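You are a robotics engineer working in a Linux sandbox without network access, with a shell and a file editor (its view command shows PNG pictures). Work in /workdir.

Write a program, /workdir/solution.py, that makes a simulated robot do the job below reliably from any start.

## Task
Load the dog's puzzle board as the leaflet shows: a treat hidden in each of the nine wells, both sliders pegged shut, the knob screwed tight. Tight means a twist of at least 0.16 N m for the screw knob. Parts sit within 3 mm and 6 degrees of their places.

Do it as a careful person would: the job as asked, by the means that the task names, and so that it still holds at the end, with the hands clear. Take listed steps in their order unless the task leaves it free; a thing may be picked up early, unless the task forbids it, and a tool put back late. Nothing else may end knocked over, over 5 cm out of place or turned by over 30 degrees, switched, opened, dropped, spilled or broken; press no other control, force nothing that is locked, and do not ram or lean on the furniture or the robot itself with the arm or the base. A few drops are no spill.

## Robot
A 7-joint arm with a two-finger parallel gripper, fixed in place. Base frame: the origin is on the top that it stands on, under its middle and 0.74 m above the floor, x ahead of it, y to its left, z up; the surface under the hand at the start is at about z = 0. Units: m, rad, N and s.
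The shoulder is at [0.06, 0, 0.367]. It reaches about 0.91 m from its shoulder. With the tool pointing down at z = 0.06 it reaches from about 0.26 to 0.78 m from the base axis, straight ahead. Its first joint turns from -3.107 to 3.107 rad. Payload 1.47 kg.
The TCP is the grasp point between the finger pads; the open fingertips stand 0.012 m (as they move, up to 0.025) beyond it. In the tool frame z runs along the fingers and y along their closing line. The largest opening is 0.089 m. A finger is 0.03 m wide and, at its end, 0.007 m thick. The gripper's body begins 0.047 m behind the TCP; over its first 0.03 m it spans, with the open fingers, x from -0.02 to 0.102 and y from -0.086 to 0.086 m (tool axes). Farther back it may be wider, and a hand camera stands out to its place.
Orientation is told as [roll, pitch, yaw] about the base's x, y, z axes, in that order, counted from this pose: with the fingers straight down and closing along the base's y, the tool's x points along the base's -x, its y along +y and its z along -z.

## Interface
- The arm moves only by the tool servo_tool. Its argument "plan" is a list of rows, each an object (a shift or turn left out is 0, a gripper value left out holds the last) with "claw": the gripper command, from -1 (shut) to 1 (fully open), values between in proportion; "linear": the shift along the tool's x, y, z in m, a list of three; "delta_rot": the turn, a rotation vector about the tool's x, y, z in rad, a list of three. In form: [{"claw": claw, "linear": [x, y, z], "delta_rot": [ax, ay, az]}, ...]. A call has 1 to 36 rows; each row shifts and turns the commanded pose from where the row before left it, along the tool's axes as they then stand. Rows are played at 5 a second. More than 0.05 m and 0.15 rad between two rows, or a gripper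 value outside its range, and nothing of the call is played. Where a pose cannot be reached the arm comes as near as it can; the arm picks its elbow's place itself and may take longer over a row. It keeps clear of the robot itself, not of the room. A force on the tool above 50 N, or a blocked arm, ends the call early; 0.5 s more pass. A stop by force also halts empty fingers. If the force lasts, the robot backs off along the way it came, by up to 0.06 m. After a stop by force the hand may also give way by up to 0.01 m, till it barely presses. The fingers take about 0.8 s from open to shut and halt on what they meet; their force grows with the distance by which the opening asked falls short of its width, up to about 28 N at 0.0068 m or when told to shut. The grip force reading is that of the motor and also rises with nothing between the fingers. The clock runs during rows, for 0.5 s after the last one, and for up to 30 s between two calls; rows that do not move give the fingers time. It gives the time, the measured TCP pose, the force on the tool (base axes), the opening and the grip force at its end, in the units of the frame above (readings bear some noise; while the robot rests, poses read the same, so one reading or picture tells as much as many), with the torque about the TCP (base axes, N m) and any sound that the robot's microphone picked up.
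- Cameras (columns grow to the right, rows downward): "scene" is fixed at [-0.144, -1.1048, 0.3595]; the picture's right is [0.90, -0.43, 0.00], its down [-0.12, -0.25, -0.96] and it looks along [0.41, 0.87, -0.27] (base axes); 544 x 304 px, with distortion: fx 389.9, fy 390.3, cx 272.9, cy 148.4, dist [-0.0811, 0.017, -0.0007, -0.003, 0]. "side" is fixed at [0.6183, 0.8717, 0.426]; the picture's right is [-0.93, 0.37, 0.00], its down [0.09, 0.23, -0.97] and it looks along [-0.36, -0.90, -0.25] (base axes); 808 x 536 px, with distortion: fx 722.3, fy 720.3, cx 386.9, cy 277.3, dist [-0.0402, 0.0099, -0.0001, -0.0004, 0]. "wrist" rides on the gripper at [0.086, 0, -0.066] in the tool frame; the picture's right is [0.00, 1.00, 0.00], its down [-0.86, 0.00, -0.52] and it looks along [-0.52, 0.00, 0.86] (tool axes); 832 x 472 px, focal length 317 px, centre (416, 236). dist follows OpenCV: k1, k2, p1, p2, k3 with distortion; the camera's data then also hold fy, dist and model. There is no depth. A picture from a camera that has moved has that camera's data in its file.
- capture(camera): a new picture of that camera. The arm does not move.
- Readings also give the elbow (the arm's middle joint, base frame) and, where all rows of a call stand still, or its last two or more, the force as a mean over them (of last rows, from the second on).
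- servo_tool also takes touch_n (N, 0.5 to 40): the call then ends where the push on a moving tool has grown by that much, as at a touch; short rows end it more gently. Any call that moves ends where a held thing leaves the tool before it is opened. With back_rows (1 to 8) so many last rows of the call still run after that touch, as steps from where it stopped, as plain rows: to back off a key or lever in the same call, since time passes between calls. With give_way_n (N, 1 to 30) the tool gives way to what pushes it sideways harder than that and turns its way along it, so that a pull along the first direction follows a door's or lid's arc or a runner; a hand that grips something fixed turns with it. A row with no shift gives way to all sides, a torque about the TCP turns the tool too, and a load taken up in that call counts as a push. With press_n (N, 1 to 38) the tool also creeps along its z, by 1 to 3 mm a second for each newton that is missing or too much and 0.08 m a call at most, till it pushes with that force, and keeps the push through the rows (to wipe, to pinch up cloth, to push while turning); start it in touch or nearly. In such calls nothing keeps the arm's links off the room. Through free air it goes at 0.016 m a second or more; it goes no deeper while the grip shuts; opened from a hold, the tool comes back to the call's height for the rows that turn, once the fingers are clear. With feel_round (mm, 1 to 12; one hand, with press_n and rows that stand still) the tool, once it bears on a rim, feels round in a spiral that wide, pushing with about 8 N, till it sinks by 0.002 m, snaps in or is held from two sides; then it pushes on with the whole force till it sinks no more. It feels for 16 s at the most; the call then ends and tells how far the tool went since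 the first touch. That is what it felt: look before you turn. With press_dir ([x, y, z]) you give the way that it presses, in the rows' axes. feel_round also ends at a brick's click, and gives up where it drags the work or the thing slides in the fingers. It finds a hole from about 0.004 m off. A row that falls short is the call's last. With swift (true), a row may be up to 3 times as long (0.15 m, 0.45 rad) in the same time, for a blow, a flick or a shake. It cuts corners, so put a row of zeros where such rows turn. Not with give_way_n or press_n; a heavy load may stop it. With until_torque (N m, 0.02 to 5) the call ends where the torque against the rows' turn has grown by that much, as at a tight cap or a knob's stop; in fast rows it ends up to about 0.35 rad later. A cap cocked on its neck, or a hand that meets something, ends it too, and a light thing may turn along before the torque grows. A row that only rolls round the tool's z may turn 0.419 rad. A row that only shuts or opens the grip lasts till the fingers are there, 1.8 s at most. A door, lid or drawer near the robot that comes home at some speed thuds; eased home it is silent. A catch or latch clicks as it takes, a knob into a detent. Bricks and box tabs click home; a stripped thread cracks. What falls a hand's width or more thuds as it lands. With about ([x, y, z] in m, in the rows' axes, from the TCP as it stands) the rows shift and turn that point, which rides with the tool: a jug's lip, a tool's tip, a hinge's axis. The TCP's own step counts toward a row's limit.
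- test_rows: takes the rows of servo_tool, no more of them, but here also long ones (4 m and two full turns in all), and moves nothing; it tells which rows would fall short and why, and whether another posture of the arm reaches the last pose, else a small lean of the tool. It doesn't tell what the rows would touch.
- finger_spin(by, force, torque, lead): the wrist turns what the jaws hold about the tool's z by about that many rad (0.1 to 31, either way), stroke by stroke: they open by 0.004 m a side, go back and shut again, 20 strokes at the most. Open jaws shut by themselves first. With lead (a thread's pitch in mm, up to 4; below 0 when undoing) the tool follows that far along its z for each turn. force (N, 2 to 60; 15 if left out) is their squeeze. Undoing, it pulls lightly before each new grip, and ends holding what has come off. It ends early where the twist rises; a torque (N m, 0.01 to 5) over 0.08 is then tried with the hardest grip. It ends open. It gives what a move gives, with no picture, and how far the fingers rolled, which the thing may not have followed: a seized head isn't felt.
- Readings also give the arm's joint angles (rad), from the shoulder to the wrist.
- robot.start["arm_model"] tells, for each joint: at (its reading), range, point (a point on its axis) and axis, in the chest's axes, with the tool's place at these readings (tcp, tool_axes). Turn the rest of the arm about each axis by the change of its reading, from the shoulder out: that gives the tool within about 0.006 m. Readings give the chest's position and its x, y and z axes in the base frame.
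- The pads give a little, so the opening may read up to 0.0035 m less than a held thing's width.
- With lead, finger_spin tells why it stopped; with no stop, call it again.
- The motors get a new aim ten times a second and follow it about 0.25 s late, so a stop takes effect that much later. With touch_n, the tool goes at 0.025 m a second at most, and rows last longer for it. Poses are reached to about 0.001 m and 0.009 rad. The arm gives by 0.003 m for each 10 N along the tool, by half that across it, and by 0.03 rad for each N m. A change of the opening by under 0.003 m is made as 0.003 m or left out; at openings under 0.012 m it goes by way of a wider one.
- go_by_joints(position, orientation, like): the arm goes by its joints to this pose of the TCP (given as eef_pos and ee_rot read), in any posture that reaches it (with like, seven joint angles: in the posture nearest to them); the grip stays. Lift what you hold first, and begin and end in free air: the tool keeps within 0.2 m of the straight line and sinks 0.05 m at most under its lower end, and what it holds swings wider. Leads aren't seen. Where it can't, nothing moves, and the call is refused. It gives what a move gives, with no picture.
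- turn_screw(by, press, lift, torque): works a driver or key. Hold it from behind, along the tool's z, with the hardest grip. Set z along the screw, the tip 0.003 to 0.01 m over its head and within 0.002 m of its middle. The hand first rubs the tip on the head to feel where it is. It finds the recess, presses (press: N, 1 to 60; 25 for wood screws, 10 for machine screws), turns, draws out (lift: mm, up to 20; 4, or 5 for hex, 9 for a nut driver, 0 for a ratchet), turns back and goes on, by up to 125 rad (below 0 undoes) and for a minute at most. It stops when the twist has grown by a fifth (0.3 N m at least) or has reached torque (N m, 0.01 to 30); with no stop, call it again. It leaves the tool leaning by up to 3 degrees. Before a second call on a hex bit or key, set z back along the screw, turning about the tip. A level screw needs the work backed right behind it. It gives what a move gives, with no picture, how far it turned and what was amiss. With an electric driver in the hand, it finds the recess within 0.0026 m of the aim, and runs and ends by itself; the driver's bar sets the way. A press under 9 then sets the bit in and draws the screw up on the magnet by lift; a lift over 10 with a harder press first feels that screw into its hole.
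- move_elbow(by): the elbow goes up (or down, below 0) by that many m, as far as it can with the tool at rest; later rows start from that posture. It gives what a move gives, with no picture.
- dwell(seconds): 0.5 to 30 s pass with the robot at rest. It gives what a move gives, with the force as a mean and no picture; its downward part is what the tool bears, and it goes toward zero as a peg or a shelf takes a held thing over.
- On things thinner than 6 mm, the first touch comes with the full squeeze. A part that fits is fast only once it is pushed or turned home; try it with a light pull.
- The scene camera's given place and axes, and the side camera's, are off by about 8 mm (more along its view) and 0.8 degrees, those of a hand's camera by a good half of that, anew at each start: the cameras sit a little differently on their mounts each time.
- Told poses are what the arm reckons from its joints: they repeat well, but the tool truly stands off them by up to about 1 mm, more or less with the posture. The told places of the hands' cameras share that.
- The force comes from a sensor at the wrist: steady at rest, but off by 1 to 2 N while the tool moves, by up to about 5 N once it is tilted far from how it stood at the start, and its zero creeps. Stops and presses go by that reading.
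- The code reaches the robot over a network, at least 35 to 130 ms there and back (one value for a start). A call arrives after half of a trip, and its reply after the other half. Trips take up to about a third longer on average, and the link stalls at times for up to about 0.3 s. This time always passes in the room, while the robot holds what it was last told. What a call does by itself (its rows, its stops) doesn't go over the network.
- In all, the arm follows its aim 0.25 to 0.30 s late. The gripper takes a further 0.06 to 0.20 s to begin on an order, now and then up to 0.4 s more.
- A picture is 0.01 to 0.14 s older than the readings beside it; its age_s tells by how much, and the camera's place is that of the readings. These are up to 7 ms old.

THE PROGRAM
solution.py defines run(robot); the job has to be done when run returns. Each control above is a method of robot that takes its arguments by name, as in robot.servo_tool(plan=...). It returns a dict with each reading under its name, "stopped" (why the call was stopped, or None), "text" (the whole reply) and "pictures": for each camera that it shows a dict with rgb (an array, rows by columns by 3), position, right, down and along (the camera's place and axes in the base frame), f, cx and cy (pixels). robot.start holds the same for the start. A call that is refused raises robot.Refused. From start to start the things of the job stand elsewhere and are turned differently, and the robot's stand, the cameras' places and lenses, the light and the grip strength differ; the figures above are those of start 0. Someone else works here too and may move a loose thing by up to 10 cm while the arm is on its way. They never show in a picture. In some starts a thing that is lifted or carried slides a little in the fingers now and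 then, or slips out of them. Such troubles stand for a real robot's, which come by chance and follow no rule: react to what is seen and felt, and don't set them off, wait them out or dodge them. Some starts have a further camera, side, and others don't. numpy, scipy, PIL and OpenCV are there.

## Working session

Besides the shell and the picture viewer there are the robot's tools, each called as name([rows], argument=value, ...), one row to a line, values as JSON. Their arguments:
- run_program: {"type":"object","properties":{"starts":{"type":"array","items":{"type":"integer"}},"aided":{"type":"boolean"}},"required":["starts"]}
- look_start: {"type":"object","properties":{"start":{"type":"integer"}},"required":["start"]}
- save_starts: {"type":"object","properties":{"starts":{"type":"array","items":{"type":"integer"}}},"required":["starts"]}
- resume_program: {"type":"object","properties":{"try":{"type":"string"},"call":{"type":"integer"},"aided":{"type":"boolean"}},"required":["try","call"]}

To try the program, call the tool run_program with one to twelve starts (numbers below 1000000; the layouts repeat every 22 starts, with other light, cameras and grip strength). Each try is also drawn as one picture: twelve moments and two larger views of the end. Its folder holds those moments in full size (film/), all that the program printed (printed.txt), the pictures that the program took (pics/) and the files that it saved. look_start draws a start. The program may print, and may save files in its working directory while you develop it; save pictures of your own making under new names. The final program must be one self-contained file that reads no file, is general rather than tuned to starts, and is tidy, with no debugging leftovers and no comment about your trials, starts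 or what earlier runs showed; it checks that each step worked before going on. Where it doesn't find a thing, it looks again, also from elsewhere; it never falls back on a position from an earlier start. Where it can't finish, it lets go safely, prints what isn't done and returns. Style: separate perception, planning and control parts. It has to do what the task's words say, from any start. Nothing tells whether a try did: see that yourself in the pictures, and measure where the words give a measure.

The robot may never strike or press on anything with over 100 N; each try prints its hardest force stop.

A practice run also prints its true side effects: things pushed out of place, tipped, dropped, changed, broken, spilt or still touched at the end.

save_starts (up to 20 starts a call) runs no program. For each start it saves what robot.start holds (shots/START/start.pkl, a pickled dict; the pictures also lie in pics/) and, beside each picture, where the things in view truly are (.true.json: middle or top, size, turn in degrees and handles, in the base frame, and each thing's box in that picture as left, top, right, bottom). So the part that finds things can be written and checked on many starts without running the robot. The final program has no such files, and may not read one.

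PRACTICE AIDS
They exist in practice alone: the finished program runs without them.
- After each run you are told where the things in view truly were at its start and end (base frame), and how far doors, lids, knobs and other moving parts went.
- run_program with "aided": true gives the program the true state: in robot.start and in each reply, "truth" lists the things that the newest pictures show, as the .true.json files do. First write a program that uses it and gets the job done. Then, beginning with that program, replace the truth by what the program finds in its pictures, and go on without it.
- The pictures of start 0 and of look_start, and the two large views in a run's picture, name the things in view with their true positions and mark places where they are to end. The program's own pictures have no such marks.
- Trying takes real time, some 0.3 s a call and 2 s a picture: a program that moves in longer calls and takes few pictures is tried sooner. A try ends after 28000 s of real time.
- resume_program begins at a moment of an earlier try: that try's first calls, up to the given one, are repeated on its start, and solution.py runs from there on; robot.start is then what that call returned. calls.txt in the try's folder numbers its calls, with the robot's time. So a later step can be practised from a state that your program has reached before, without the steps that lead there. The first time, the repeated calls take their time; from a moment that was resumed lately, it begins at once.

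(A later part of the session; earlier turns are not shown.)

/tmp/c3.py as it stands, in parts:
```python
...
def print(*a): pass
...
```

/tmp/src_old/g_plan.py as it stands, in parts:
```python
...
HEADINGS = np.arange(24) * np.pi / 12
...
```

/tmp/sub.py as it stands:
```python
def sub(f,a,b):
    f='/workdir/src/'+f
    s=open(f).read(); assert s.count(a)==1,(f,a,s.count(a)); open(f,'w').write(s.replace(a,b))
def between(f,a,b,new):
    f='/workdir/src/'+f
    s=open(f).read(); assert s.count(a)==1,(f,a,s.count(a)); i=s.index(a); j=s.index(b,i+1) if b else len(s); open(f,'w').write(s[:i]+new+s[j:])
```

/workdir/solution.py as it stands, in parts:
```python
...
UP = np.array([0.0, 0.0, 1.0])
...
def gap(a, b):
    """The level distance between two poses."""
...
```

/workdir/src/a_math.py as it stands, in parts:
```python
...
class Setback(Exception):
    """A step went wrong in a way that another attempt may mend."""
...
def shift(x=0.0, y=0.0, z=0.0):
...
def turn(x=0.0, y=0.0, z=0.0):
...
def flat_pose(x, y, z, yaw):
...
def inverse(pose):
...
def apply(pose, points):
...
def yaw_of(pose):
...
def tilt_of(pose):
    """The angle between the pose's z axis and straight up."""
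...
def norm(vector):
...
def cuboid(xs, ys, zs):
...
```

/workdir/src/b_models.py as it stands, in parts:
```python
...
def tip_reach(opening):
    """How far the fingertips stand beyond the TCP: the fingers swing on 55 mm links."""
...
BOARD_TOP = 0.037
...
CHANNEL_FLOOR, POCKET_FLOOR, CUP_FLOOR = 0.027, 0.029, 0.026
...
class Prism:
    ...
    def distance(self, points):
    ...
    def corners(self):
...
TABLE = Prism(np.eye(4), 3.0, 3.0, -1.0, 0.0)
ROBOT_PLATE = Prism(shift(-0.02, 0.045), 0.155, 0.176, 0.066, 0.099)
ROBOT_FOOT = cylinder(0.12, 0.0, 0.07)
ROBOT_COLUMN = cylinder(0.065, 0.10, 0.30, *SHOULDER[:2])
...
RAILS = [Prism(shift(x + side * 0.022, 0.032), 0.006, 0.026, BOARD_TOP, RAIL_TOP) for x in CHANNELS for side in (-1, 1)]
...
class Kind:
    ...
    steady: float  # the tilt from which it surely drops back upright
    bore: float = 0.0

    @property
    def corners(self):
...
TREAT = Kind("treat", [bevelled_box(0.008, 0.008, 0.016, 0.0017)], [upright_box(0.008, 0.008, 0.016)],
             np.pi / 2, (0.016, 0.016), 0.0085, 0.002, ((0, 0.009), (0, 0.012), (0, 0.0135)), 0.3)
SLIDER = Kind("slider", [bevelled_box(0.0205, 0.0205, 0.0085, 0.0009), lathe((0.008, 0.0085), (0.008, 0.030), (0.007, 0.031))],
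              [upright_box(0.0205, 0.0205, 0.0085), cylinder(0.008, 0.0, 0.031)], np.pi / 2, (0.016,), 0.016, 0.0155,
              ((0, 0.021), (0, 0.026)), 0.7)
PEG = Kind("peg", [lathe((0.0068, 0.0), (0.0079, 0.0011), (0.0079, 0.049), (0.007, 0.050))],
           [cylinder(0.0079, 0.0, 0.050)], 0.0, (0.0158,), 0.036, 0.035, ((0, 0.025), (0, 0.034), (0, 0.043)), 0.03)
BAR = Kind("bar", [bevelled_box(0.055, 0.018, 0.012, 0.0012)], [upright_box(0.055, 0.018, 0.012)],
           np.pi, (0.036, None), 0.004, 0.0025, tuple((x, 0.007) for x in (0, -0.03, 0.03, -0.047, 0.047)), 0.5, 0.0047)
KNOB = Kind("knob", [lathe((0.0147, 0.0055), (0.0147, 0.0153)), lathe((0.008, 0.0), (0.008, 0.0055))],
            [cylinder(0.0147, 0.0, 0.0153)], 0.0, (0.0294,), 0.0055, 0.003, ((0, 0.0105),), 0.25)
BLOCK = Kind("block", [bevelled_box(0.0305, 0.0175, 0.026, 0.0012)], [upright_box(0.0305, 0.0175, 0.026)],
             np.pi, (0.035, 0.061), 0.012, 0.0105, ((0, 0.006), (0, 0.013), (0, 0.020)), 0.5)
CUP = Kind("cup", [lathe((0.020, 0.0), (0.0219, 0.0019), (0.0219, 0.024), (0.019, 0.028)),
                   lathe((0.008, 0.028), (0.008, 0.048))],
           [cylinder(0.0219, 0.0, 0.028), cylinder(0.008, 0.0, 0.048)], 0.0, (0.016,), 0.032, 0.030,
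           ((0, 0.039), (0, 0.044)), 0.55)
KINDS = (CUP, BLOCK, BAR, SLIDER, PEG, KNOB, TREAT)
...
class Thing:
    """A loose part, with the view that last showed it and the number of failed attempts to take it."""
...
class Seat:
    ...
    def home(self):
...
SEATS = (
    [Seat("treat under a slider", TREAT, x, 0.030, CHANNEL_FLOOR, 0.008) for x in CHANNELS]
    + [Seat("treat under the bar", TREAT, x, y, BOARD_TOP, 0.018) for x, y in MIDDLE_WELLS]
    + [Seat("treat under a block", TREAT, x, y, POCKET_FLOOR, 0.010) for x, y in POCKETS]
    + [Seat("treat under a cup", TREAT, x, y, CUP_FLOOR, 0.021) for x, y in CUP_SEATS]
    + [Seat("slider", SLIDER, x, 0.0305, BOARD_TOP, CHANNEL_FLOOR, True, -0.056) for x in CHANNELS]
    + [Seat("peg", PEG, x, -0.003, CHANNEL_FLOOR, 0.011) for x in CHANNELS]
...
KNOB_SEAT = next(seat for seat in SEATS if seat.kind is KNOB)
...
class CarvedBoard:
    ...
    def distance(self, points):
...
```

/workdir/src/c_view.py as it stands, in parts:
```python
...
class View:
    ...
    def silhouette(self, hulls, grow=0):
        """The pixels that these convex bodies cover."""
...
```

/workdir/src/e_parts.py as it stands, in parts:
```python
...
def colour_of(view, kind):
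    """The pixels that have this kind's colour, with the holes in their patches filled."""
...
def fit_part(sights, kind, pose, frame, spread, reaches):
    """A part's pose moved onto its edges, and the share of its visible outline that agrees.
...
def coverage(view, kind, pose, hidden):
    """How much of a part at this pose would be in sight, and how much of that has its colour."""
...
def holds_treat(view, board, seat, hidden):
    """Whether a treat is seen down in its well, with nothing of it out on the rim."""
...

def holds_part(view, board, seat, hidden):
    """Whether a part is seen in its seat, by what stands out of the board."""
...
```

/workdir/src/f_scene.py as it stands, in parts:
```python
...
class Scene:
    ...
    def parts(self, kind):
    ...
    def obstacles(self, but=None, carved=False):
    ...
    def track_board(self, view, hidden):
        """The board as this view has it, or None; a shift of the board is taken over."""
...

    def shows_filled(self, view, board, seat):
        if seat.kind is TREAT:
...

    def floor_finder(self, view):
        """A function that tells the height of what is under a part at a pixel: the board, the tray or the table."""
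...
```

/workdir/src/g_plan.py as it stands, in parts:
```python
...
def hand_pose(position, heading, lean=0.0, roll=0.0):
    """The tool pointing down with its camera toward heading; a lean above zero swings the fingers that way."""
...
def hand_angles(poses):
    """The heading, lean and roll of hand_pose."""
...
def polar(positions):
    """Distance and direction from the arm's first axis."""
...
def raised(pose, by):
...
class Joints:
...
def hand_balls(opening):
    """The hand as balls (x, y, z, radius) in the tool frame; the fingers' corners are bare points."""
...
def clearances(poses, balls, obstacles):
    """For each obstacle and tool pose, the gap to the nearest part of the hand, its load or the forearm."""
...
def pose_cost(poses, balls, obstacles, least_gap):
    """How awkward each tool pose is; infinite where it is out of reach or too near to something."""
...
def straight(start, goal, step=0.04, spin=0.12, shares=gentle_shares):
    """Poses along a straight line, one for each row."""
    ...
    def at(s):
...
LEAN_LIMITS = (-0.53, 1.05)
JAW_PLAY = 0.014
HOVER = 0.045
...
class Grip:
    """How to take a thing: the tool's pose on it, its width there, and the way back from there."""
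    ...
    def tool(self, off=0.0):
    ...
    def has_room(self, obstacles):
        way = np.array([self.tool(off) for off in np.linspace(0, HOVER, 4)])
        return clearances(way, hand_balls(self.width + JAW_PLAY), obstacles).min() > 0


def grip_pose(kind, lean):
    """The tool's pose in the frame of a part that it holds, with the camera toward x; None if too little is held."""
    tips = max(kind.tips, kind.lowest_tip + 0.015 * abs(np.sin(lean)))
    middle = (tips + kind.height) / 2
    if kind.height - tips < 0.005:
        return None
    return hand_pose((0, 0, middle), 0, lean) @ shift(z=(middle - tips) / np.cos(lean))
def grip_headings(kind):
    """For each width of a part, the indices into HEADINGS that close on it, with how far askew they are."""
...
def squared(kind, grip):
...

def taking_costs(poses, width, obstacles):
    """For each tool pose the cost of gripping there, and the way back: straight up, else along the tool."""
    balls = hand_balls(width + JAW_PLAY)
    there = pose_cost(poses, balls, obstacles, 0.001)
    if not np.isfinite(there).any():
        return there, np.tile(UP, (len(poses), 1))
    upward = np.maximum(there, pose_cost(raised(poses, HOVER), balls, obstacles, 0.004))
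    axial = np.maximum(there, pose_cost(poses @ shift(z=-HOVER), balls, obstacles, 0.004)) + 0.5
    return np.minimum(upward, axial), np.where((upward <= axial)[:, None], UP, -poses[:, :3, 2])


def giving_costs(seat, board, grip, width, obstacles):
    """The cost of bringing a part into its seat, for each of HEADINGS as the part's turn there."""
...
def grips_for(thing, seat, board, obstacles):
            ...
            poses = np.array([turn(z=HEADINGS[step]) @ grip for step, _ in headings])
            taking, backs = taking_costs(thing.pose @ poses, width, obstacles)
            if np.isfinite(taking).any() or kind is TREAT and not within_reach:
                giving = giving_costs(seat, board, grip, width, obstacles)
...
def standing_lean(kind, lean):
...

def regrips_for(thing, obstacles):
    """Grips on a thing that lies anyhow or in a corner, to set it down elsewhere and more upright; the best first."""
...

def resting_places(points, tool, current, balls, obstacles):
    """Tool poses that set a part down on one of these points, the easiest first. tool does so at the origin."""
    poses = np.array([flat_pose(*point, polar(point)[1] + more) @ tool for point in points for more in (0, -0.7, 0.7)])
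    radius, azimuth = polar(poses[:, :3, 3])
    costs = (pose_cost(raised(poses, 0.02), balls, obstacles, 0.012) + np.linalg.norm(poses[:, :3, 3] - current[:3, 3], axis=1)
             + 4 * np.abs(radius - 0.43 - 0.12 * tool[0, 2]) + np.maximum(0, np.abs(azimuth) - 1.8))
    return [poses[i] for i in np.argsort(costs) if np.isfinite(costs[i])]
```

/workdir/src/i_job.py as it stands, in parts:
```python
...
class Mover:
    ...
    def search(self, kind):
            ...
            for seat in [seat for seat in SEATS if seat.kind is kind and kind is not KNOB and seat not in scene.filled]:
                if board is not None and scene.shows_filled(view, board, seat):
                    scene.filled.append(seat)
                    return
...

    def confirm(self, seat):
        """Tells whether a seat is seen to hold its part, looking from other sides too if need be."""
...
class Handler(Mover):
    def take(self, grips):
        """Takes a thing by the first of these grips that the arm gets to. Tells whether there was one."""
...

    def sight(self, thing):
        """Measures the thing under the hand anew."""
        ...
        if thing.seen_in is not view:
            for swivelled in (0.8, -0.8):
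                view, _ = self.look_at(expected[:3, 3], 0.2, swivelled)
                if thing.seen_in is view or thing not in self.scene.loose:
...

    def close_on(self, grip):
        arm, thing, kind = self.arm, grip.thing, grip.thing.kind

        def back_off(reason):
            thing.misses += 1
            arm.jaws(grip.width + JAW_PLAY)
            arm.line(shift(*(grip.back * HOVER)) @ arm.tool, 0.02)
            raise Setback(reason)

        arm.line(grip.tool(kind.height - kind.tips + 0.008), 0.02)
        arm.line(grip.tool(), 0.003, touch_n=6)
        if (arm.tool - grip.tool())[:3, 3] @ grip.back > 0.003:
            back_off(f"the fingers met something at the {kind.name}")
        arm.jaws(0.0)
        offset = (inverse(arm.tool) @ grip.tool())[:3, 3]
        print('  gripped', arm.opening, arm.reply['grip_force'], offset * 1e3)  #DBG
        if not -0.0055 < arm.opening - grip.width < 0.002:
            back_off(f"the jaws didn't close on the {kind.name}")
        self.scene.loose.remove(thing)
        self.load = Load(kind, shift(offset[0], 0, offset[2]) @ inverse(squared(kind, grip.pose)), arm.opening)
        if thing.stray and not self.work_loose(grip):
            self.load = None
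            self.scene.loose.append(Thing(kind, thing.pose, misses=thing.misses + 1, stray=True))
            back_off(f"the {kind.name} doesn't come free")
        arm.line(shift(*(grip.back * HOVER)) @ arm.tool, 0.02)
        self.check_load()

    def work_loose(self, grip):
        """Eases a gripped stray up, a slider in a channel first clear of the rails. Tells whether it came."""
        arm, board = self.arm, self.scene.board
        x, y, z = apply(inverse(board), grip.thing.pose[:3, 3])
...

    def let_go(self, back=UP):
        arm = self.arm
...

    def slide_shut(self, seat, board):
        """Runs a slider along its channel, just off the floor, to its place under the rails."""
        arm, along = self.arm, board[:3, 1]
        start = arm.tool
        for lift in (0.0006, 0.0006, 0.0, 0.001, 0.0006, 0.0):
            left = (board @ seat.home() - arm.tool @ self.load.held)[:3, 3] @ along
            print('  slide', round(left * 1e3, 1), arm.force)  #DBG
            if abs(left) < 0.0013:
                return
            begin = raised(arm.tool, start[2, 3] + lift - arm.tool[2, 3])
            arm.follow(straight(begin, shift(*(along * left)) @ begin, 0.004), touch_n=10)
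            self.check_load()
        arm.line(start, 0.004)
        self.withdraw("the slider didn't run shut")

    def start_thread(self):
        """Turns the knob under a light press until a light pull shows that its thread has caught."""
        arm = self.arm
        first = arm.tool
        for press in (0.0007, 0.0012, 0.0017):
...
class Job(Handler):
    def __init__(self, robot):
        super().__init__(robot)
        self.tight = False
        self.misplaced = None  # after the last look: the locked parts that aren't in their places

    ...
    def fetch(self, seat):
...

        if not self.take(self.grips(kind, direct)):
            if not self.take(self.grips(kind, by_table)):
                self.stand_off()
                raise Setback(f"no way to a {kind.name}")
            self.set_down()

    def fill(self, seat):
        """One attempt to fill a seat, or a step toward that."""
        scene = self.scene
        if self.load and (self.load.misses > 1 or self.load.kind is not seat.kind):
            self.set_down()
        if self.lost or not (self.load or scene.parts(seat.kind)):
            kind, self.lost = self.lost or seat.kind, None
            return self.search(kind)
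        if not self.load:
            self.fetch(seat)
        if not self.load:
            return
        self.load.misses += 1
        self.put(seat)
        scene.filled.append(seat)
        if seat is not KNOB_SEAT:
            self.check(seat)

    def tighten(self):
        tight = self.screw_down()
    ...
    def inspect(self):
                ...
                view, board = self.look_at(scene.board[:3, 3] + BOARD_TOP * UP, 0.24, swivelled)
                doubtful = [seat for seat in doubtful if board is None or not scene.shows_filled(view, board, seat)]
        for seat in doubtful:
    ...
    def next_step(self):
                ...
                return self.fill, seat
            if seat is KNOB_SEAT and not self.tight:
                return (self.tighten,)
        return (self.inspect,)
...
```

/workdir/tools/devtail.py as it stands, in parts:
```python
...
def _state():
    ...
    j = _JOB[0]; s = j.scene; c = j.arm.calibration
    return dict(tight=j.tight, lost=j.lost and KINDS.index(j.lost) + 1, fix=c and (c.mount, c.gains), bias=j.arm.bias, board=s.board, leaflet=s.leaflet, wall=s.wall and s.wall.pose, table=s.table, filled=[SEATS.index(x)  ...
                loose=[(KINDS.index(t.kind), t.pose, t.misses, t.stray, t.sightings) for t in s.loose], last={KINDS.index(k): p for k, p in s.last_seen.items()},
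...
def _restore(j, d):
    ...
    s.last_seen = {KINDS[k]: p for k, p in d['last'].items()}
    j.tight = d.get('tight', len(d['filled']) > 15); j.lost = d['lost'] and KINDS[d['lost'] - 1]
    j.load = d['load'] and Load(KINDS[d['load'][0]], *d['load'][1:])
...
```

```bash
cd /workdir && cat > /tmp/e3.py <<'E'
exec(open('/tmp/sub.py').read())
between('g_plan.py','def resting_places(',None,'''def resting_places(points, tool, current, balls, obstacles):
    """Tool poses that set a part down on one of these points, the easiest first. tool does so at the origin.

    The place has to be one where the hand can take the part again from straight above.
    """
    swivels = (0, -0.8, 0.8, -1.6, 1.6, -2.3, 2.3)
    poses = np.array([flat_pose(*point, polar(point)[1] + more) @ tool for point in points for more in swivels])
    radius, azimuth = polar(np.repeat(points, len(swivels), axis=0))
    costs = pose_cost(raised(poses, 0.02), balls, obstacles, 0.012) + np.linalg.norm(poses[:, :3, 3] - current[:3, 3], axis=1)
    costs += 3 * np.abs(radius - 0.45) + 60 * np.maximum(0, np.abs(radius - 0.45) - 0.15) + np.maximum(0, np.abs(azimuth) - 1.8)
    return [poses[i] for i in np.argsort(costs) if np.isfinite(costs[i])]
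''')
between('e_parts.py','def holds_part(','\n\n# ====','''def find_in_seat(view, board, seat, hidden):
    """The pose of a part that is down in its seat, a slider anywhere along its channel; None if none is seen there."""
    sunk = min(seat.rim, BOARD_TOP) - seat.floor
    hulls = [np.c_[hull[:, :2], np.maximum(hull[:, 2], min(sunk, hull[:, 2].max()))] for hull in seat.kind.hulls]
    shown, spread = replace(seat.kind, hulls=hulls), (0.003, 0.003, 1e-6, 1e-6, 1e-6, 0.1)
    view.masks[shown] = colour_of(view, seat.kind)
    starts = [board @ seat.home() @ shift(y=y) for y in np.linspace(0, seat.slide, 1 + int(abs(seat.slide) / 0.004))]
    fits = [fit_part([(view, hidden)], shown, start, start, spread, (6, 3, 2)) for start in starts]
    fits = [(pose, agreement, *coverage(view, shown, pose, hidden)) for pose, agreement in fits]
    pose, agreement, in_sight, coloured = max(fits, key=lambda fit: fit[1] + fit[3])
    print('   seat', seat.name, np.round([agreement, in_sight, coloured, np.degrees(yaw_of(inverse(starts[0]) @ pose))], 2), (inverse(starts[0]) @ pose)[:2, 3] * 1e3)  #DBG
    return pose if agreement > 0.5 and in_sight > 0.4 and coloured > 0.7 else None
''')
between('f_scene.py','    def shows_filled(','    def floor_finder(','''    def seated(self, view, board, seat):
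        """The pose of the part that this view shows in a seat, or None."""
        if board is None:
            return None
        if seat.kind is TREAT:
            return board @ seat.home() if holds_treat(view, board, seat, view.fingers) else None
        above = [s for s in self.filled if s.floor + s.kind.height > seat.floor + 0.013 and s.kind is not seat.kind]
        hulls = [hull for s in above for hull in s.kind.at(board @ s.home())]
        hulls += [rail.at(board).corners() for rail in RAILS if seat.slide]
        return find_in_seat(view, board, seat, view.fingers | view.silhouette(hulls, 2) & ~colour_of(view, seat.kind))

    def shows_filled(self, view, board, seat):
        """Whether this view shows a seat's part right in its place."""
        pose = self.seated(view, board, seat)
        if pose is None:
            return False
        error = inverse(board @ seat.home()) @ pose
        return norm(error[:2, 3]) < 0.0026 and (not seat.keyed or abs(yaw_of(error)) < 0.09)

''')
sub('b_models.py','x, 0.0305, BOARD_TOP, CHANNEL_FLOOR, True, -0.056)','x, 0.0314, BOARD_TOP, CHANNEL_FLOOR, True, -0.057)')
sub('i_job.py','''                if board is not None and scene.shows_filled(view, board, seat):
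                    scene.filled.append(seat)''','''                if scene.seated(view, board, seat) is not None if seat.slide else scene.shows_filled(view, board, seat):
                    scene.filled.append(seat)''')
between('i_job.py','    def confirm(self, seat):','\n\n# ====','''    def views_of(self, seat):
        """Pictures of a seat, each with the board as it has it: one from here, then more from other sides."""
        yield self.observe()
        for swivelled, lean in ((0.0, 0.3), (1.3, 0.1), (-1.3, 0.1), (0.0, -0.3)):
            yield self.look_at(apply(self.scene.board, (seat.x, seat.y, BOARD_TOP)), 0.2, swivelled, lean)

    def confirm(self, seat):
        return any(self.scene.shows_filled(view, board, seat) for view, board in self.views_of(seat))
''')
between('i_job.py','    def take(self, grips):','    def sight(','''    def hover(self, grips):
        """Brings the open hand over the first of these grips that the arm gets to. Gives that grip, or None."""
        return next((grip for grip in grips[:6] if self.travel(grip.tool(HOVER), grip.width + JAW_PLAY)), None)

    def take(self, grips):
        """Takes a loose thing by one of these grips. Tells whether there was a way to one."""
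        grip = self.hover(grips)
        if grip is None:
            return False
        thing = grip.thing
        self.sight(thing)
        if not grip.has_room(self.scene.obstacles(thing, carved=True)):
            raise Setback(f"something is in the way at the {thing.kind.name}")
        self.close_on(grip)
        if thing.stray and not self.ease_out(grip):
            self.back_off(grip, f"the {thing.kind.name} doesn't come free")
        self.scene.loose.remove(thing)
        self.arm.line(shift(*(grip.back * HOVER)) @ self.arm.tool, 0.02)
        self.check_load()
        return True

''')
sub('i_job.py','''            for swivelled in (0.8, -0.8):
                view, _ = self.look_at(expected[:3, 3], 0.2, swivelled)''','''            for swivelled, lean in ((0.8, 0.3), (-0.8, -0.2)):
                view, _ = self.look_at(expected[:3, 3], 0.2, swivelled, lean)''')
between('i_job.py','    def close_on(self, grip):','    def let_go(','''    def close_on(self, grip):
        """Comes down on a thing from above its grip and shuts the jaws on it."""
        arm, kind = self.arm, grip.thing.kind
        arm.line(grip.tool(kind.height - kind.tips + 0.008), 0.02)
        arm.line(grip.tool(), 0.003, touch_n=6)
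        if (arm.tool - grip.tool())[:3, 3] @ grip.back > 0.003:
            self.back_off(grip, f"the fingers met something at the {kind.name}")
        arm.jaws(0.0)
        offset = (inverse(arm.tool) @ grip.tool())[:3, 3]
        print('  gripped', arm.opening, arm.reply['grip_force'], offset * 1e3)  #DBG
        if not -0.0055 < arm.opening - grip.width < 0.002:
            self.back_off(grip, f"the jaws didn't close on the {kind.name}")
        self.load = Load(kind, shift(offset[0], 0, offset[2]) @ inverse(squared(kind, grip.pose)), arm.opening)

    def ease_out(self, grip):
        """Draws a gripped thing gently out of where it lies. Tells whether it came; if not, it is back there."""
        start = self.arm.tool
        if self.arm.line(shift(*(grip.back * 0.012)) @ start, 0.003, touch_n=8):
            return True
        self.arm.line(start, 0.003, touch_n=8)
        return False

    def back_off(self, grip, reason):
        self.load = None
        grip.thing.misses += 1
        self.arm.jaws(grip.width + JAW_PLAY)
        self.arm.line(shift(*(grip.back * HOVER)) @ self.arm.tool, 0.02)
        raise Setback(reason)

''')
between('i_job.py','    def slide_shut(','    def start_thread(','''    def slide_shut(self, seat, board):
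        """Runs a slider along its channel, just off the floor, to its place under the rails."""
        arm, along = self.arm, board[:3, 1]

        def left():
            return (board @ seat.home() - arm.tool @ self.load.held)[:3, 3] @ along

        floor = arm.tool[2, 3]
        for lift in (0.0006, 0.0006, 0.0, 0.001, 0.0006, 0.0):
            begin = raised(arm.tool, floor + lift - arm.tool[2, 3])
            arm.follow(straight(begin, shift(*(along * left())) @ begin, 0.004), touch_n=8)
            self.check_load()
            print('  slide', round(left() * 1e3, 1), arm.force, bool(arm.stopped))  #DBG
            if abs(left()) < (0.002 if arm.stopped else 0.001):
                return
        arm.line(shift(*(along * (left() + seat.slide))) @ arm.tool, 0.004, touch_n=12)
        self.withdraw("the slider didn't run shut")

''')
sub('i_job.py','''        self.tight = False
        self.misplaced''','''        self.shut, self.trims, self.tight = [], Counter(), False
        self.misplaced''')
between('i_job.py','        if not self.take(self.grips(kind, direct)):','    def fill(self, seat):','''        if not self.take(self.grips(kind, direct)):
            if not self.take(self.grips(kind, by_table)):
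                self.make_way(min(strays or scene.parts(kind), key=lambda thing: thing.misses))
            self.set_down()

    def make_way(self, thing):
        """For a thing that no grip gets at: first takes a new look at it, the next time takes a neighbour away."""
        scene = self.scene
        thing.misses += 1
        neighbours = sorted((t for t in scene.loose if t is not thing and gap(t.pose, thing.pose) < 0.11),
                            key=lambda t: gap(t.pose, thing.pose))
        for other in neighbours[:3] if thing.misses % 2 == 0 else ():
            if self.take(regrips_for(other, scene.obstacles(other, carved=True))):
                return
        self.stand_off()
        self.look_at(thing.pose[:3, 3], 0.24)
        raise Setback(f"no way to a {thing.kind.name}")

''')
sub('i_job.py','''        if seat is not KNOB_SEAT:
            self.check(seat)

''','''        if seat is not KNOB_SEAT and not seat.slide:
            self.check(seat)

    def trim(self, seat):
        """Sees whether a slider is right at its place; one that has stayed short is run on by its handle."""
        scene = self.scene
        sightings = ((board, scene.seated(view, board, seat)) for view, board in self.views_of(seat))
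        board, pose = next((sighting for sighting in sightings if sighting[1] is not None), (None, None))
        allowed = min(0.0015 + 0.0005 * self.trims[seat], 0.0025)
        if pose is not None and abs((inverse(board @ seat.home()) @ pose)[1, 3]) < allowed:
            return self.shut.append(seat)
        self.strike_off(seat)
        grip = None if pose is None else self.hover(grips_for(Thing(SLIDER, pose), seat, board, scene.obstacles()))
        if grip is None:
            raise Setback("the slider isn't in its place")
        self.trims[seat] += 1
        self.close_on(grip)
        self.slide_shut(seat, board)
        self.let_go()
        scene.filled.append(seat)
        self.lost = None

''')
sub('i_job.py','''if board is None or not scene.shows_filled(view, board, seat)]''','''if not scene.shows_filled(view, board, seat)]''')
sub('i_job.py','''            if seat is KNOB_SEAT and not self.tight:
''','''            if seat.slide and seat not in self.shut:
                return self.trim, seat
            if seat is KNOB_SEAT and not self.tight:
''')
E
python3 /tmp/e3.py && python3 /tmp/rp.py && python3 - <<'E'
s=open('/workdir/tools/devtail.py').read()
s=s.replace("return dict(tight=j.tight,","return dict(shut=[SEATS.index(x) for x in j.shut], tight=j.tight,")
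s=s.replace("    j.tight = d.get(","    j.shut = [SEATS[i] for i in d.get('shut', [k for k in d['filled'] if k in (9, 10)])]\n    j.tight = d.get(")
open('/workdir/tools/devtail.py','w').write(s)
E
cat > /tmp/sl.py <<'E'
exec(open('/workdir/tools/lib.py').read())
V=load('runs/020_start110',list(range(45,62))+[64,66,74])
for i,v in enumerate(V):
    if v is None: continue
    s=scene_of(v.info['state']); b=s.track_board(v,np.zeros(v.shape,bool)); t0=time.time()
    print(i,end=' '); s.seated(v,b,SEATS[9]); print('      ',end=''); s.seated(v,b,SEATS[10]); 
print(time.time()-t0)
E
python3 /tmp/sl.py
```

```text
020_start124 knob 192 [ 0  7  9 18 52 25 33 45]
[(np.float64(0.51), np.float64(-2.3), np.float64(1.44)), (np.float64(0.52), np.float64(-2.3), np.float64(1.48)), (np.float64(0.51), np.float64(2.3), np.float64(1.44)), (np.float64(0.52), np.float64(2.3), np.float64(1.48)), (np.float64(0.53), np.float64(-2.3), np.float64(1.5)), (np.float64(0.52), np.float64(-2.3), np.float64(1.47))]
020_start124 knob 192 [ 0  7  9 18 52 25 33 45]
[(np.float64(0.51), np.float64(-2.3), np.float64(1.05)), (np.float64(0.51), np.float64(2.3), np.float64(1.05)), (np.float64(0.52), np.float64(-2.3), np.float64(1.08)), (np.float64(0.52), np.float64(2.3), np.float64(1.08)), (np.float64(0.53), np.float64(-2.3), np.float64(1.11)), (np.float64(0.53), np.float64(2.3), np.float64(1.11))]
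020_start117 bar 166 [ 0  6 11 15 32 22 31 48]
[(np.float64(0.48), np.float64(-2.4), np.float64(1.39)), (np.float64(0.48), np.float64(2.4), np.float64(1.39)), (np.float64(0.51), np.float64(-2.4), np.float64(1.48)), (np.float64(0.46), np.float64(-2.4), np.float64(1.32)), (np.float64(0.51), np.float64(2.4), np.float64(1.48)), (np.float64(0.5), np.float64(-2.4), np.float64(1.43))]
020_start110 peg 203 [ 0  7 20 33 42 20 29 45]
[(np.float64(0.46), np.float64(-2.3), np.float64(1.67)), (np.float64(0.46), np.float64(-2.3), np.float64(1.68)), (np.float64(0.46), np.float64(2.3), np.float64(1.67)), (np.float64(0.46), np.float64(-2.3), np.float64(1.7)), (np.float64(0.46), np.float64(2.3), np.float64(1.68)), (np.float64(0.46), np.float64(2.3), np.float64(1.7))]
45    seat slider [0.   0.99 0.57 0.  ] [  0. -57.]
         seat slider [0. 0. 0. 0.] [0. 0.]
46    seat slider [ 0.95  0.78  1.   -0.2 ] [ 0.39558785 -4.3933992 ]
         seat slider [0. 0. 0. 0.] [0. 0.]
47    seat slider [1.   0.76 1.   0.02] [ 0.69588964 -4.58055269]
         seat slider [0. 0. 0. 0.] [0. 0.]
48    seat slider [ 0.82  0.75  1.   -2.06] [-0.06445089 -4.57581712]
         seat slider [ 0.  0.  0. -0.] [0. 0.]
49    seat slider [ 0.93  0.74  0.99 -0.7 ] [-0.00378977 -5.49439959]
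         seat slider [ 0.  0.  0. -0.] [0. 0.]
50    seat slider [1.   0.73 0.99 0.17] [ 0.12319638 -5.61392256]
         seat slider [ 0.  0.  0. -0.] [0. 0.]
51    seat slider [ 0.86  0.75  1.   -2.06] [-0.05728097 -5.66795803]
         seat slider [ 0.  0.  0. -0.] [0. 0.]
52    seat slider [ 1.    0.77  1.   -0.04] [ 0.58297221 -4.3958666 ]
         seat slider [0. 0. 0. 0.] [0. 0.]
53    seat slider [ 0.96  0.75  1.   -0.66] [-0.00322112 -4.76111876]
         seat slider [0.   1.   0.16 0.  ] [ -0. -57.]
54    seat slider [ 0.85  0.72  1.   -3.15] [-0.17616465 -4.01305754]
         seat slider [0.   0.02 0.   0.  ] [0. 0.]
55    seat slider [ 0.95  0.72  0.99 -1.3 ] [ 0.01716905 -5.7742269 ]
         seat slider [ 0.  0.  0. -0.] [0. 0.]
56    seat slider [0.89 0.72 0.99 0.38] [ 0.01111943 -5.6561697 ]
         seat slider [0. 0. 0. 0.] [0. 0.]
57    seat slider [0.98 0.77 1.   0.  ] [ 0.00501908 -4.5759442 ]
         seat slider [0. 0. 0. 0.] [0. 0.]
58    seat slider [ 1.    0.77  1.   -0.86] [ 0.81207873 -4.54869337]
         seat slider [ 0.   0.6  0.  -0. ] [0. 0.]
59    seat slider [ 0.  0.  0. -0.] [0. 0.]
         seat slider [ 0.    0.48  0.   -0.  ] [0. 0.]
60    seat slider [ 0.  0.  0. -0.] [0. 0.]
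         seat slider [ 0.    0.87  0.61 -0.  ] [  0. -57.]
61    seat slider [0.   0.05 1.   0.  ] [0. 0.]
         seat slider [ 1.    0.75  1.   -0.1 ] [ 0.39653932 -1.71591758]
64    seat slider [ 0.9   0.78  1.   -0.21] [-0.0024392  -4.57670623]
         seat slider [ 0.  0.  0. -0.] [0. 0.]
66    seat slider [ 0.  0.  0. -0.] [0. 0.]
         seat slider [ 0.    0.01  1.   -0.  ] [0. 0.]
74    seat slider [0.   0.53 1.   0.  ] [ 0.         -4.07142857]
         seat slider [ 0.88  0.77  1.   -0.19] [-0.00695009 -1.89627092]
0.047669172286987305
```

```bash
cd /workdir && cat > /tmp/ch.py <<'E'
exec(open('/workdir/tools/lib.py').read())
def print_(*a): __import__('builtins').print(*a)
def rest(kind,R,x,y):
    P=R.copy(); c=apply(P,kind.corners); return shift(x,y,-c[:,2].min())@P
cases=[(KNOB,'flipped',turn(x=np.pi)),(KNOB,'rim',turn(y=np.pi/2)),(KNOB,'tipped',turn(y=0.69)),(BAR,'side',turn(x=np.pi/2)),(BAR,'end',turn(y=np.pi/2)),
 (BLOCK,'flipped',turn(x=np.pi)),(BLOCK,'side',turn(x=np.pi/2)),(BLOCK,'end',turn(y=np.pi/2)),(CUP,'side',turn(y=np.pi/2)),(CUP,'on handle',turn(y=np.pi/2+0.53)),(CUP,'flipped',turn(x=np.pi)),
 (SLIDER,'edge+handle',turn(y=np.pi/2+0.52)),(SLIDER,'edge',turn(y=np.pi/2)),(SLIDER,'flipped',turn(x=np.pi)),(PEG,'lying',turn(y=np.pi/2))]
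for kind,name,R in cases:
    out=[]
    for yaw in (0.0,0.8,1.6,2.4,3.1):
        pose=rest(kind,turn(z=yaw)@R,0.45,-0.1)
        if not kind.period: pose=pose@turn(z=np.arctan2(pose[2,1],pose[2,0]))
        g=regrips_for(Thing(kind,pose,stray=True),[TABLE,ROBOT_PLATE,ROBOT_FOOT,ROBOT_COLUMN])
        if not g: out.append('NONE'); continue
        g=g[0]; held=inverse(g.pose); t=standing_pose(kind,held)
        out.append(f"{hand_angles(g.tool())[1]:.2f}>{hand_angles(t)[1]:.2f}:{np.degrees(tilt_of(t@held)):.0f}")
    print(kind.name,name,out)
E
python3 /tmp/ch.py
```

```text
knob flipped ['NONE', 'NONE', 'NONE', 'NONE', 'NONE']
knob rim ['-0.52>1.05:0', '-0.52>1.05:0', '-0.52>1.05:0', '1.05>-0.52:0', '1.05>-0.52:0']
knob tipped ['-0.17>0.52:0', '-0.17>0.52:0', '0.10>0.79:0', '0.11>0.79:0', '0.17>-0.52:0']
bar side ['NONE', 'NONE', 'NONE', 'NONE', 'NONE']
bar end ['-0.26>1.05:15', '-0.26>1.05:15', '-0.26>1.05:15', '0.79>-0.53:15', '0.79>-0.53:15']
block flipped ['-0.52>1.05:90', '-0.52>1.05:90', '-0.52>1.05:90', '-0.52>1.05:90', '-0.52>1.05:90']
block side ['-0.26>1.05:15', '-0.52>1.05:0', '-0.52>1.05:0', '-0.26>1.05:15', '-0.52>1.05:0']
block end ['-0.52>1.05:0', '-0.52>1.05:0', '-0.52>1.05:0', '1.05>-0.52:0', '1.05>-0.52:0']
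cup side ['-0.52>1.05:0', '-0.26>1.05:15', '-0.00>1.05:30', '1.05>-0.52:0', '1.05>-0.52:0']
cup on handle ['-0.01>0.52:90', '-0.01>0.52:90', '0.01>-0.52:90', '0.01>-0.52:90', '0.01>-0.52:90']
cup flipped ['-0.26>1.05:105', '-0.26>1.05:105', '-0.26>1.05:105', '-0.26>1.05:105', '-0.26>1.05:105']
slider edge+handle ['0.00>0.52:90', '0.00>0.52:90', '-0.00>-0.52:90', '-0.00>-0.52:90', '-0.00>-0.52:90']
slider edge ['-0.52>1.05:0', '-0.26>1.05:15', '0.00>1.05:30', '1.05>-0.52:0', '1.05>-0.52:0']
slider flipped ['-0.52>1.05:90', '-0.52>1.05:90', '-0.52>1.05:90', '-0.52>1.05:90', '-0.52>1.05:90']
peg lying ['-0.52>1.05:0', '-0.52>1.05:0', '-0.52>1.05:0', '1.05>-0.52:0', '1.05>-0.52:0']
```

```bash
cd /workdir && cat > /tmp/e4.py <<'E'
exec(open('/tmp/sub.py').read())
sub('b_models.py','''    bore: float = 0.0
''','''    bore: float = 0.0
    base: tuple = ()  # for a part with a handle: the width of the rest, and where that may be held
''')
sub('b_models.py','''              ((0, 0.021), (0, 0.026)), 0.7)''','''              ((0, 0.021), (0, 0.026)), 0.7, base=(0.041, ((-0.013, 0.004), (0, 0.004), (0.013, 0.004))))''')
sub('b_models.py','''           ((0, 0.039), (0, 0.044)), 0.55)''','''           ((0, 0.039), (0, 0.044)), 0.55, base=(0.0438, ((0, 0.008), (0, 0.013), (0, 0.019))))''')
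between('g_plan.py','def taking_costs(','def giving_costs(','''def taking_costs(poses, width, obstacles):
    """For both ways back, straight up and along the tool: each tool pose's cost of gripping there, and that way."""
    balls = hand_balls(width + JAW_PLAY)
    there = pose_cost(poses, balls, obstacles, 0.001)
    backs = np.stack([np.tile(UP, (len(poses), 1)), -poses[:, :3, 2]])
    if not np.isfinite(there).any():
        return np.stack([there, there]), backs
    upward, axial = (pose_cost(hover, balls, obstacles, 0.004) for hover in (raised(poses, HOVER), poses @ shift(z=-HOVER)))
    return np.stack([np.maximum(there, upward), np.maximum(there, axial) + 0.5]), backs


''')
sub('g_plan.py','''            taking, backs = taking_costs(thing.pose @ poses, width, obstacles)
''','''            costs, ways = taking_costs(thing.pose @ poses, width, obstacles)
            taking, backs = costs.min(0), ways[costs.argmin(0), range(len(poses))]
''')
between('g_plan.py','def regrips_for(','def resting_places(','''def pinch_grips(kind, width, pinches):
    """Tool poses all round these pinches in a part's x-z plane, and what each is worth for setting it upright."""
    pads = itertools.product((0, -0.005, 0.005, -0.01, 0.01, -0.0125, 0.0125), (0.009, 0.005, 0.0025))
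    choices = list(itertools.product(HEADINGS - np.pi, pinches, pads))
    poses = np.array([hand_pose((u, 0, z), 0, lean) @ shift(x, 0, depth - tip_reach(width)) for lean, (u, z), (x, depth) in choices])
    lean, u, z, x, depth = np.array([(lean, *pinch, *pad) for lean, pinch, pad in choices]).T
    prices = np.array([standing_lean(kind, angle)[1] for angle in lean]) + 20 * abs(u) + 100 * abs(x) + 0.004 / depth
    prices += 150 * (z - 0.009) * (kind is TREAT) - 60 * z * np.cos(lean) * (kind is BLOCK)
    return poses[np.isfinite(prices)], prices[np.isfinite(prices)]


def regrips_for(thing, obstacles):
    """Grips on a thing that lies anyhow or in a corner, to set it down elsewhere and more upright; the best first."""
    kind, found = thing.kind, []
    holds = [(width, headings, kind.pinches, 0) for width, headings in grip_headings(kind)]
    if kind.base:
        holds.append((kind.base[0], [(step, 0) for step in range(0, 24, 6 if kind.period else 1)], kind.base[1], 3))
    for width, headings, pinches, extra in holds:
        grips, prices = pinch_grips(kind, width, pinches)
        for step, askew in headings:
            poses = turn(z=HEADINGS[step]) @ grips
            _, lean, roll = hand_angles(thing.pose @ poses)
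            keep = (np.abs(roll) < 0.6) & (lean > LEAN_LIMITS[0] - 0.1) & (lean < LEAN_LIMITS[1] + 0.1)
            for costs, backs in zip(*taking_costs(thing.pose @ poses[keep], width, obstacles)) if keep.any() else ():
                costs = costs + (prices + np.abs(lean) + 4 * np.abs(roll))[keep] + 3 * abs(askew) + extra
                found += [Grip(thing, *grip) for grip in zip(poses[keep], itertools.repeat(width), backs, costs)]

    def can_stand(grip):
        tool = standing_pose(kind, inverse(grip.pose))
        return clearances(tool[None], hand_balls(grip.width + 0.01), [TABLE]).min() > 0.001

    ranked = sorted((grip for grip in found if np.isfinite(grip.cost)), key=lambda grip: grip.cost)
    return list(itertools.islice((grip for grip in ranked if grip.fits_round() and can_stand(grip)), 40))


''')
sub('g_plan.py','''        return clearances(way, hand_balls(self.width + JAW_PLAY), obstacles).min() > 0
''','''        return clearances(way, hand_balls(self.width + JAW_PLAY), obstacles).min() > 0

    def fits_round(self):
        """Whether the open fingers get to the grip without meeting another portion of the thing itself."""
        opening = self.width + JAW_PLAY
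        faces = cuboid((-0.015, 0, 0.015), (-opening / 2, opening / 2), tip_reach(opening) - np.arange(0, 0.07, 0.004))
        points = np.vstack([apply(self.tool(off), faces) for off in np.linspace(0, HOVER, 8)])
        return min(body.at(self.thing.pose).distance(points).min() for body in self.thing.kind.bodies) > 0.001
''')
E
python3 /tmp/e4.py; sed -i 's/out.append(f"{hand_angles(g.tool())/out.append(f"w{g.width*1e3:.0f} {hand_angles(g.tool())/' /tmp/ch.py; time python3 /tmp/ch.py
```

```text
knob flipped ['NONE', 'NONE', 'NONE', 'NONE', 'NONE']
knob rim ['w29 -0.52>1.05:0', 'w29 -0.52>1.05:0', 'w29 -0.52>1.05:0', 'w29 1.05>-0.52:0', 'w29 1.05>-0.52:0']
knob tipped ['w29 -0.17>0.52:0', 'w29 -0.17>0.52:0', 'w29 0.10>0.79:0', 'w29 0.11>0.79:0', 'w29 0.17>-0.52:0']
bar side ['NONE', 'NONE', 'NONE', 'NONE', 'NONE']
bar end ['w36 -0.26>1.05:15', 'w36 -0.26>1.05:15', 'w36 -0.26>1.05:15', 'w36 0.79>-0.53:15', 'w36 0.79>-0.53:15']
block flipped ['w35 -0.52>1.05:90', 'w61 -0.52>1.05:90', 'w61 -0.52>1.05:90', 'w35 -0.52>1.05:90', 'w35 -0.52>1.05:90']
block side ['w61 -0.26>1.05:15', 'w61 -0.52>1.05:0', 'w61 -0.52>1.05:0', 'w61 -0.26>1.05:15', 'w61 -0.52>1.05:0']
block end ['w35 -0.52>1.05:0', 'w35 -0.52>1.05:0', 'w35 -0.52>1.05:0', 'w35 1.05>-0.52:0', 'w35 1.05>-0.52:0']
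cup side ['w16 -0.52>1.05:0', 'w16 -0.00>1.05:30', 'w16 -0.00>1.05:30', 'w16 1.05>-0.52:0', 'w16 1.05>-0.52:0']
cup on handle ['w44 -0.53>1.05:30', 'w44 -0.53>1.05:30', 'w44 -0.53>1.05:30', 'w44 1.05>-0.53:30', 'w44 1.05>-0.53:30']
cup flipped ['w44 -0.52>1.05:90', 'w44 -0.52>1.05:90', 'w44 -0.52>1.05:90', 'w44 -0.52>1.05:90', 'w44 -0.52>1.05:90']
slider edge+handle ['w16 -0.52>1.05:30', 'w16 -0.52>1.05:30', 'w16 -0.52>1.05:30', 'w41 1.04>-0.53:30', 'w41 1.04>-0.53:30']
slider edge ['w16 -0.52>1.05:0', 'w16 -0.26>1.05:15', 'w16 0.00>1.05:30', 'w16 1.05>-0.52:0', 'w16 1.05>-0.52:0']
slider flipped ['w41 -0.52>1.05:90', 'w41 -0.52>1.05:90', 'w41 -0.52>1.05:90', 'w41 -0.52>1.05:90', 'w41 -0.52>1.05:90']
peg lying ['w16 -0.52>1.05:0', 'w16 -0.52>1.05:0', 'w16 -0.52>1.05:0', 'w16 1.05>-0.52:0', 'w16 1.05>-0.52:0']
real	0m15.382s
user	0m15.260s
sys	0m0.275s
```

```bash
cd /workdir && cat dev.py && cat tools/build.sh && tools/build.sh && python -c "import ast,sys; ast.parse(open('solution.py').read())" && wc -l src/*.py solution.py && ls runs | tail -20
```

```text
#!/bin/bash
cd /workdir
if [ "$1" = final ]; then cat src/*.py | grep -v '#DBG$' > solution.py; else cat src/*.py tools/devtail.py > solution.py; fi
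python3 -c "import ast;ast.parse(open('solution.py').read())" && wc -l solution.py
2420 solution.py
   131 src/a_math.py
   202 src/b_models.py
   173 src/c_view.py
   211 src/d_board.py
   276 src/e_parts.py
   154 src/f_scene.py
   446 src/g_plan.py
    98 src/h_control.py
   652 src/i_job.py
  2420 solution.py
  4763 total
017_start13
017_start15
017_start4
017_start6
018_start6
019_start11
019_start15
019_start6
020_start110
020_start111
020_start113
020_start115
020_start117
020_start118
020_start119
020_start122
020_start124
020_start126
020_start127
020_start128
```

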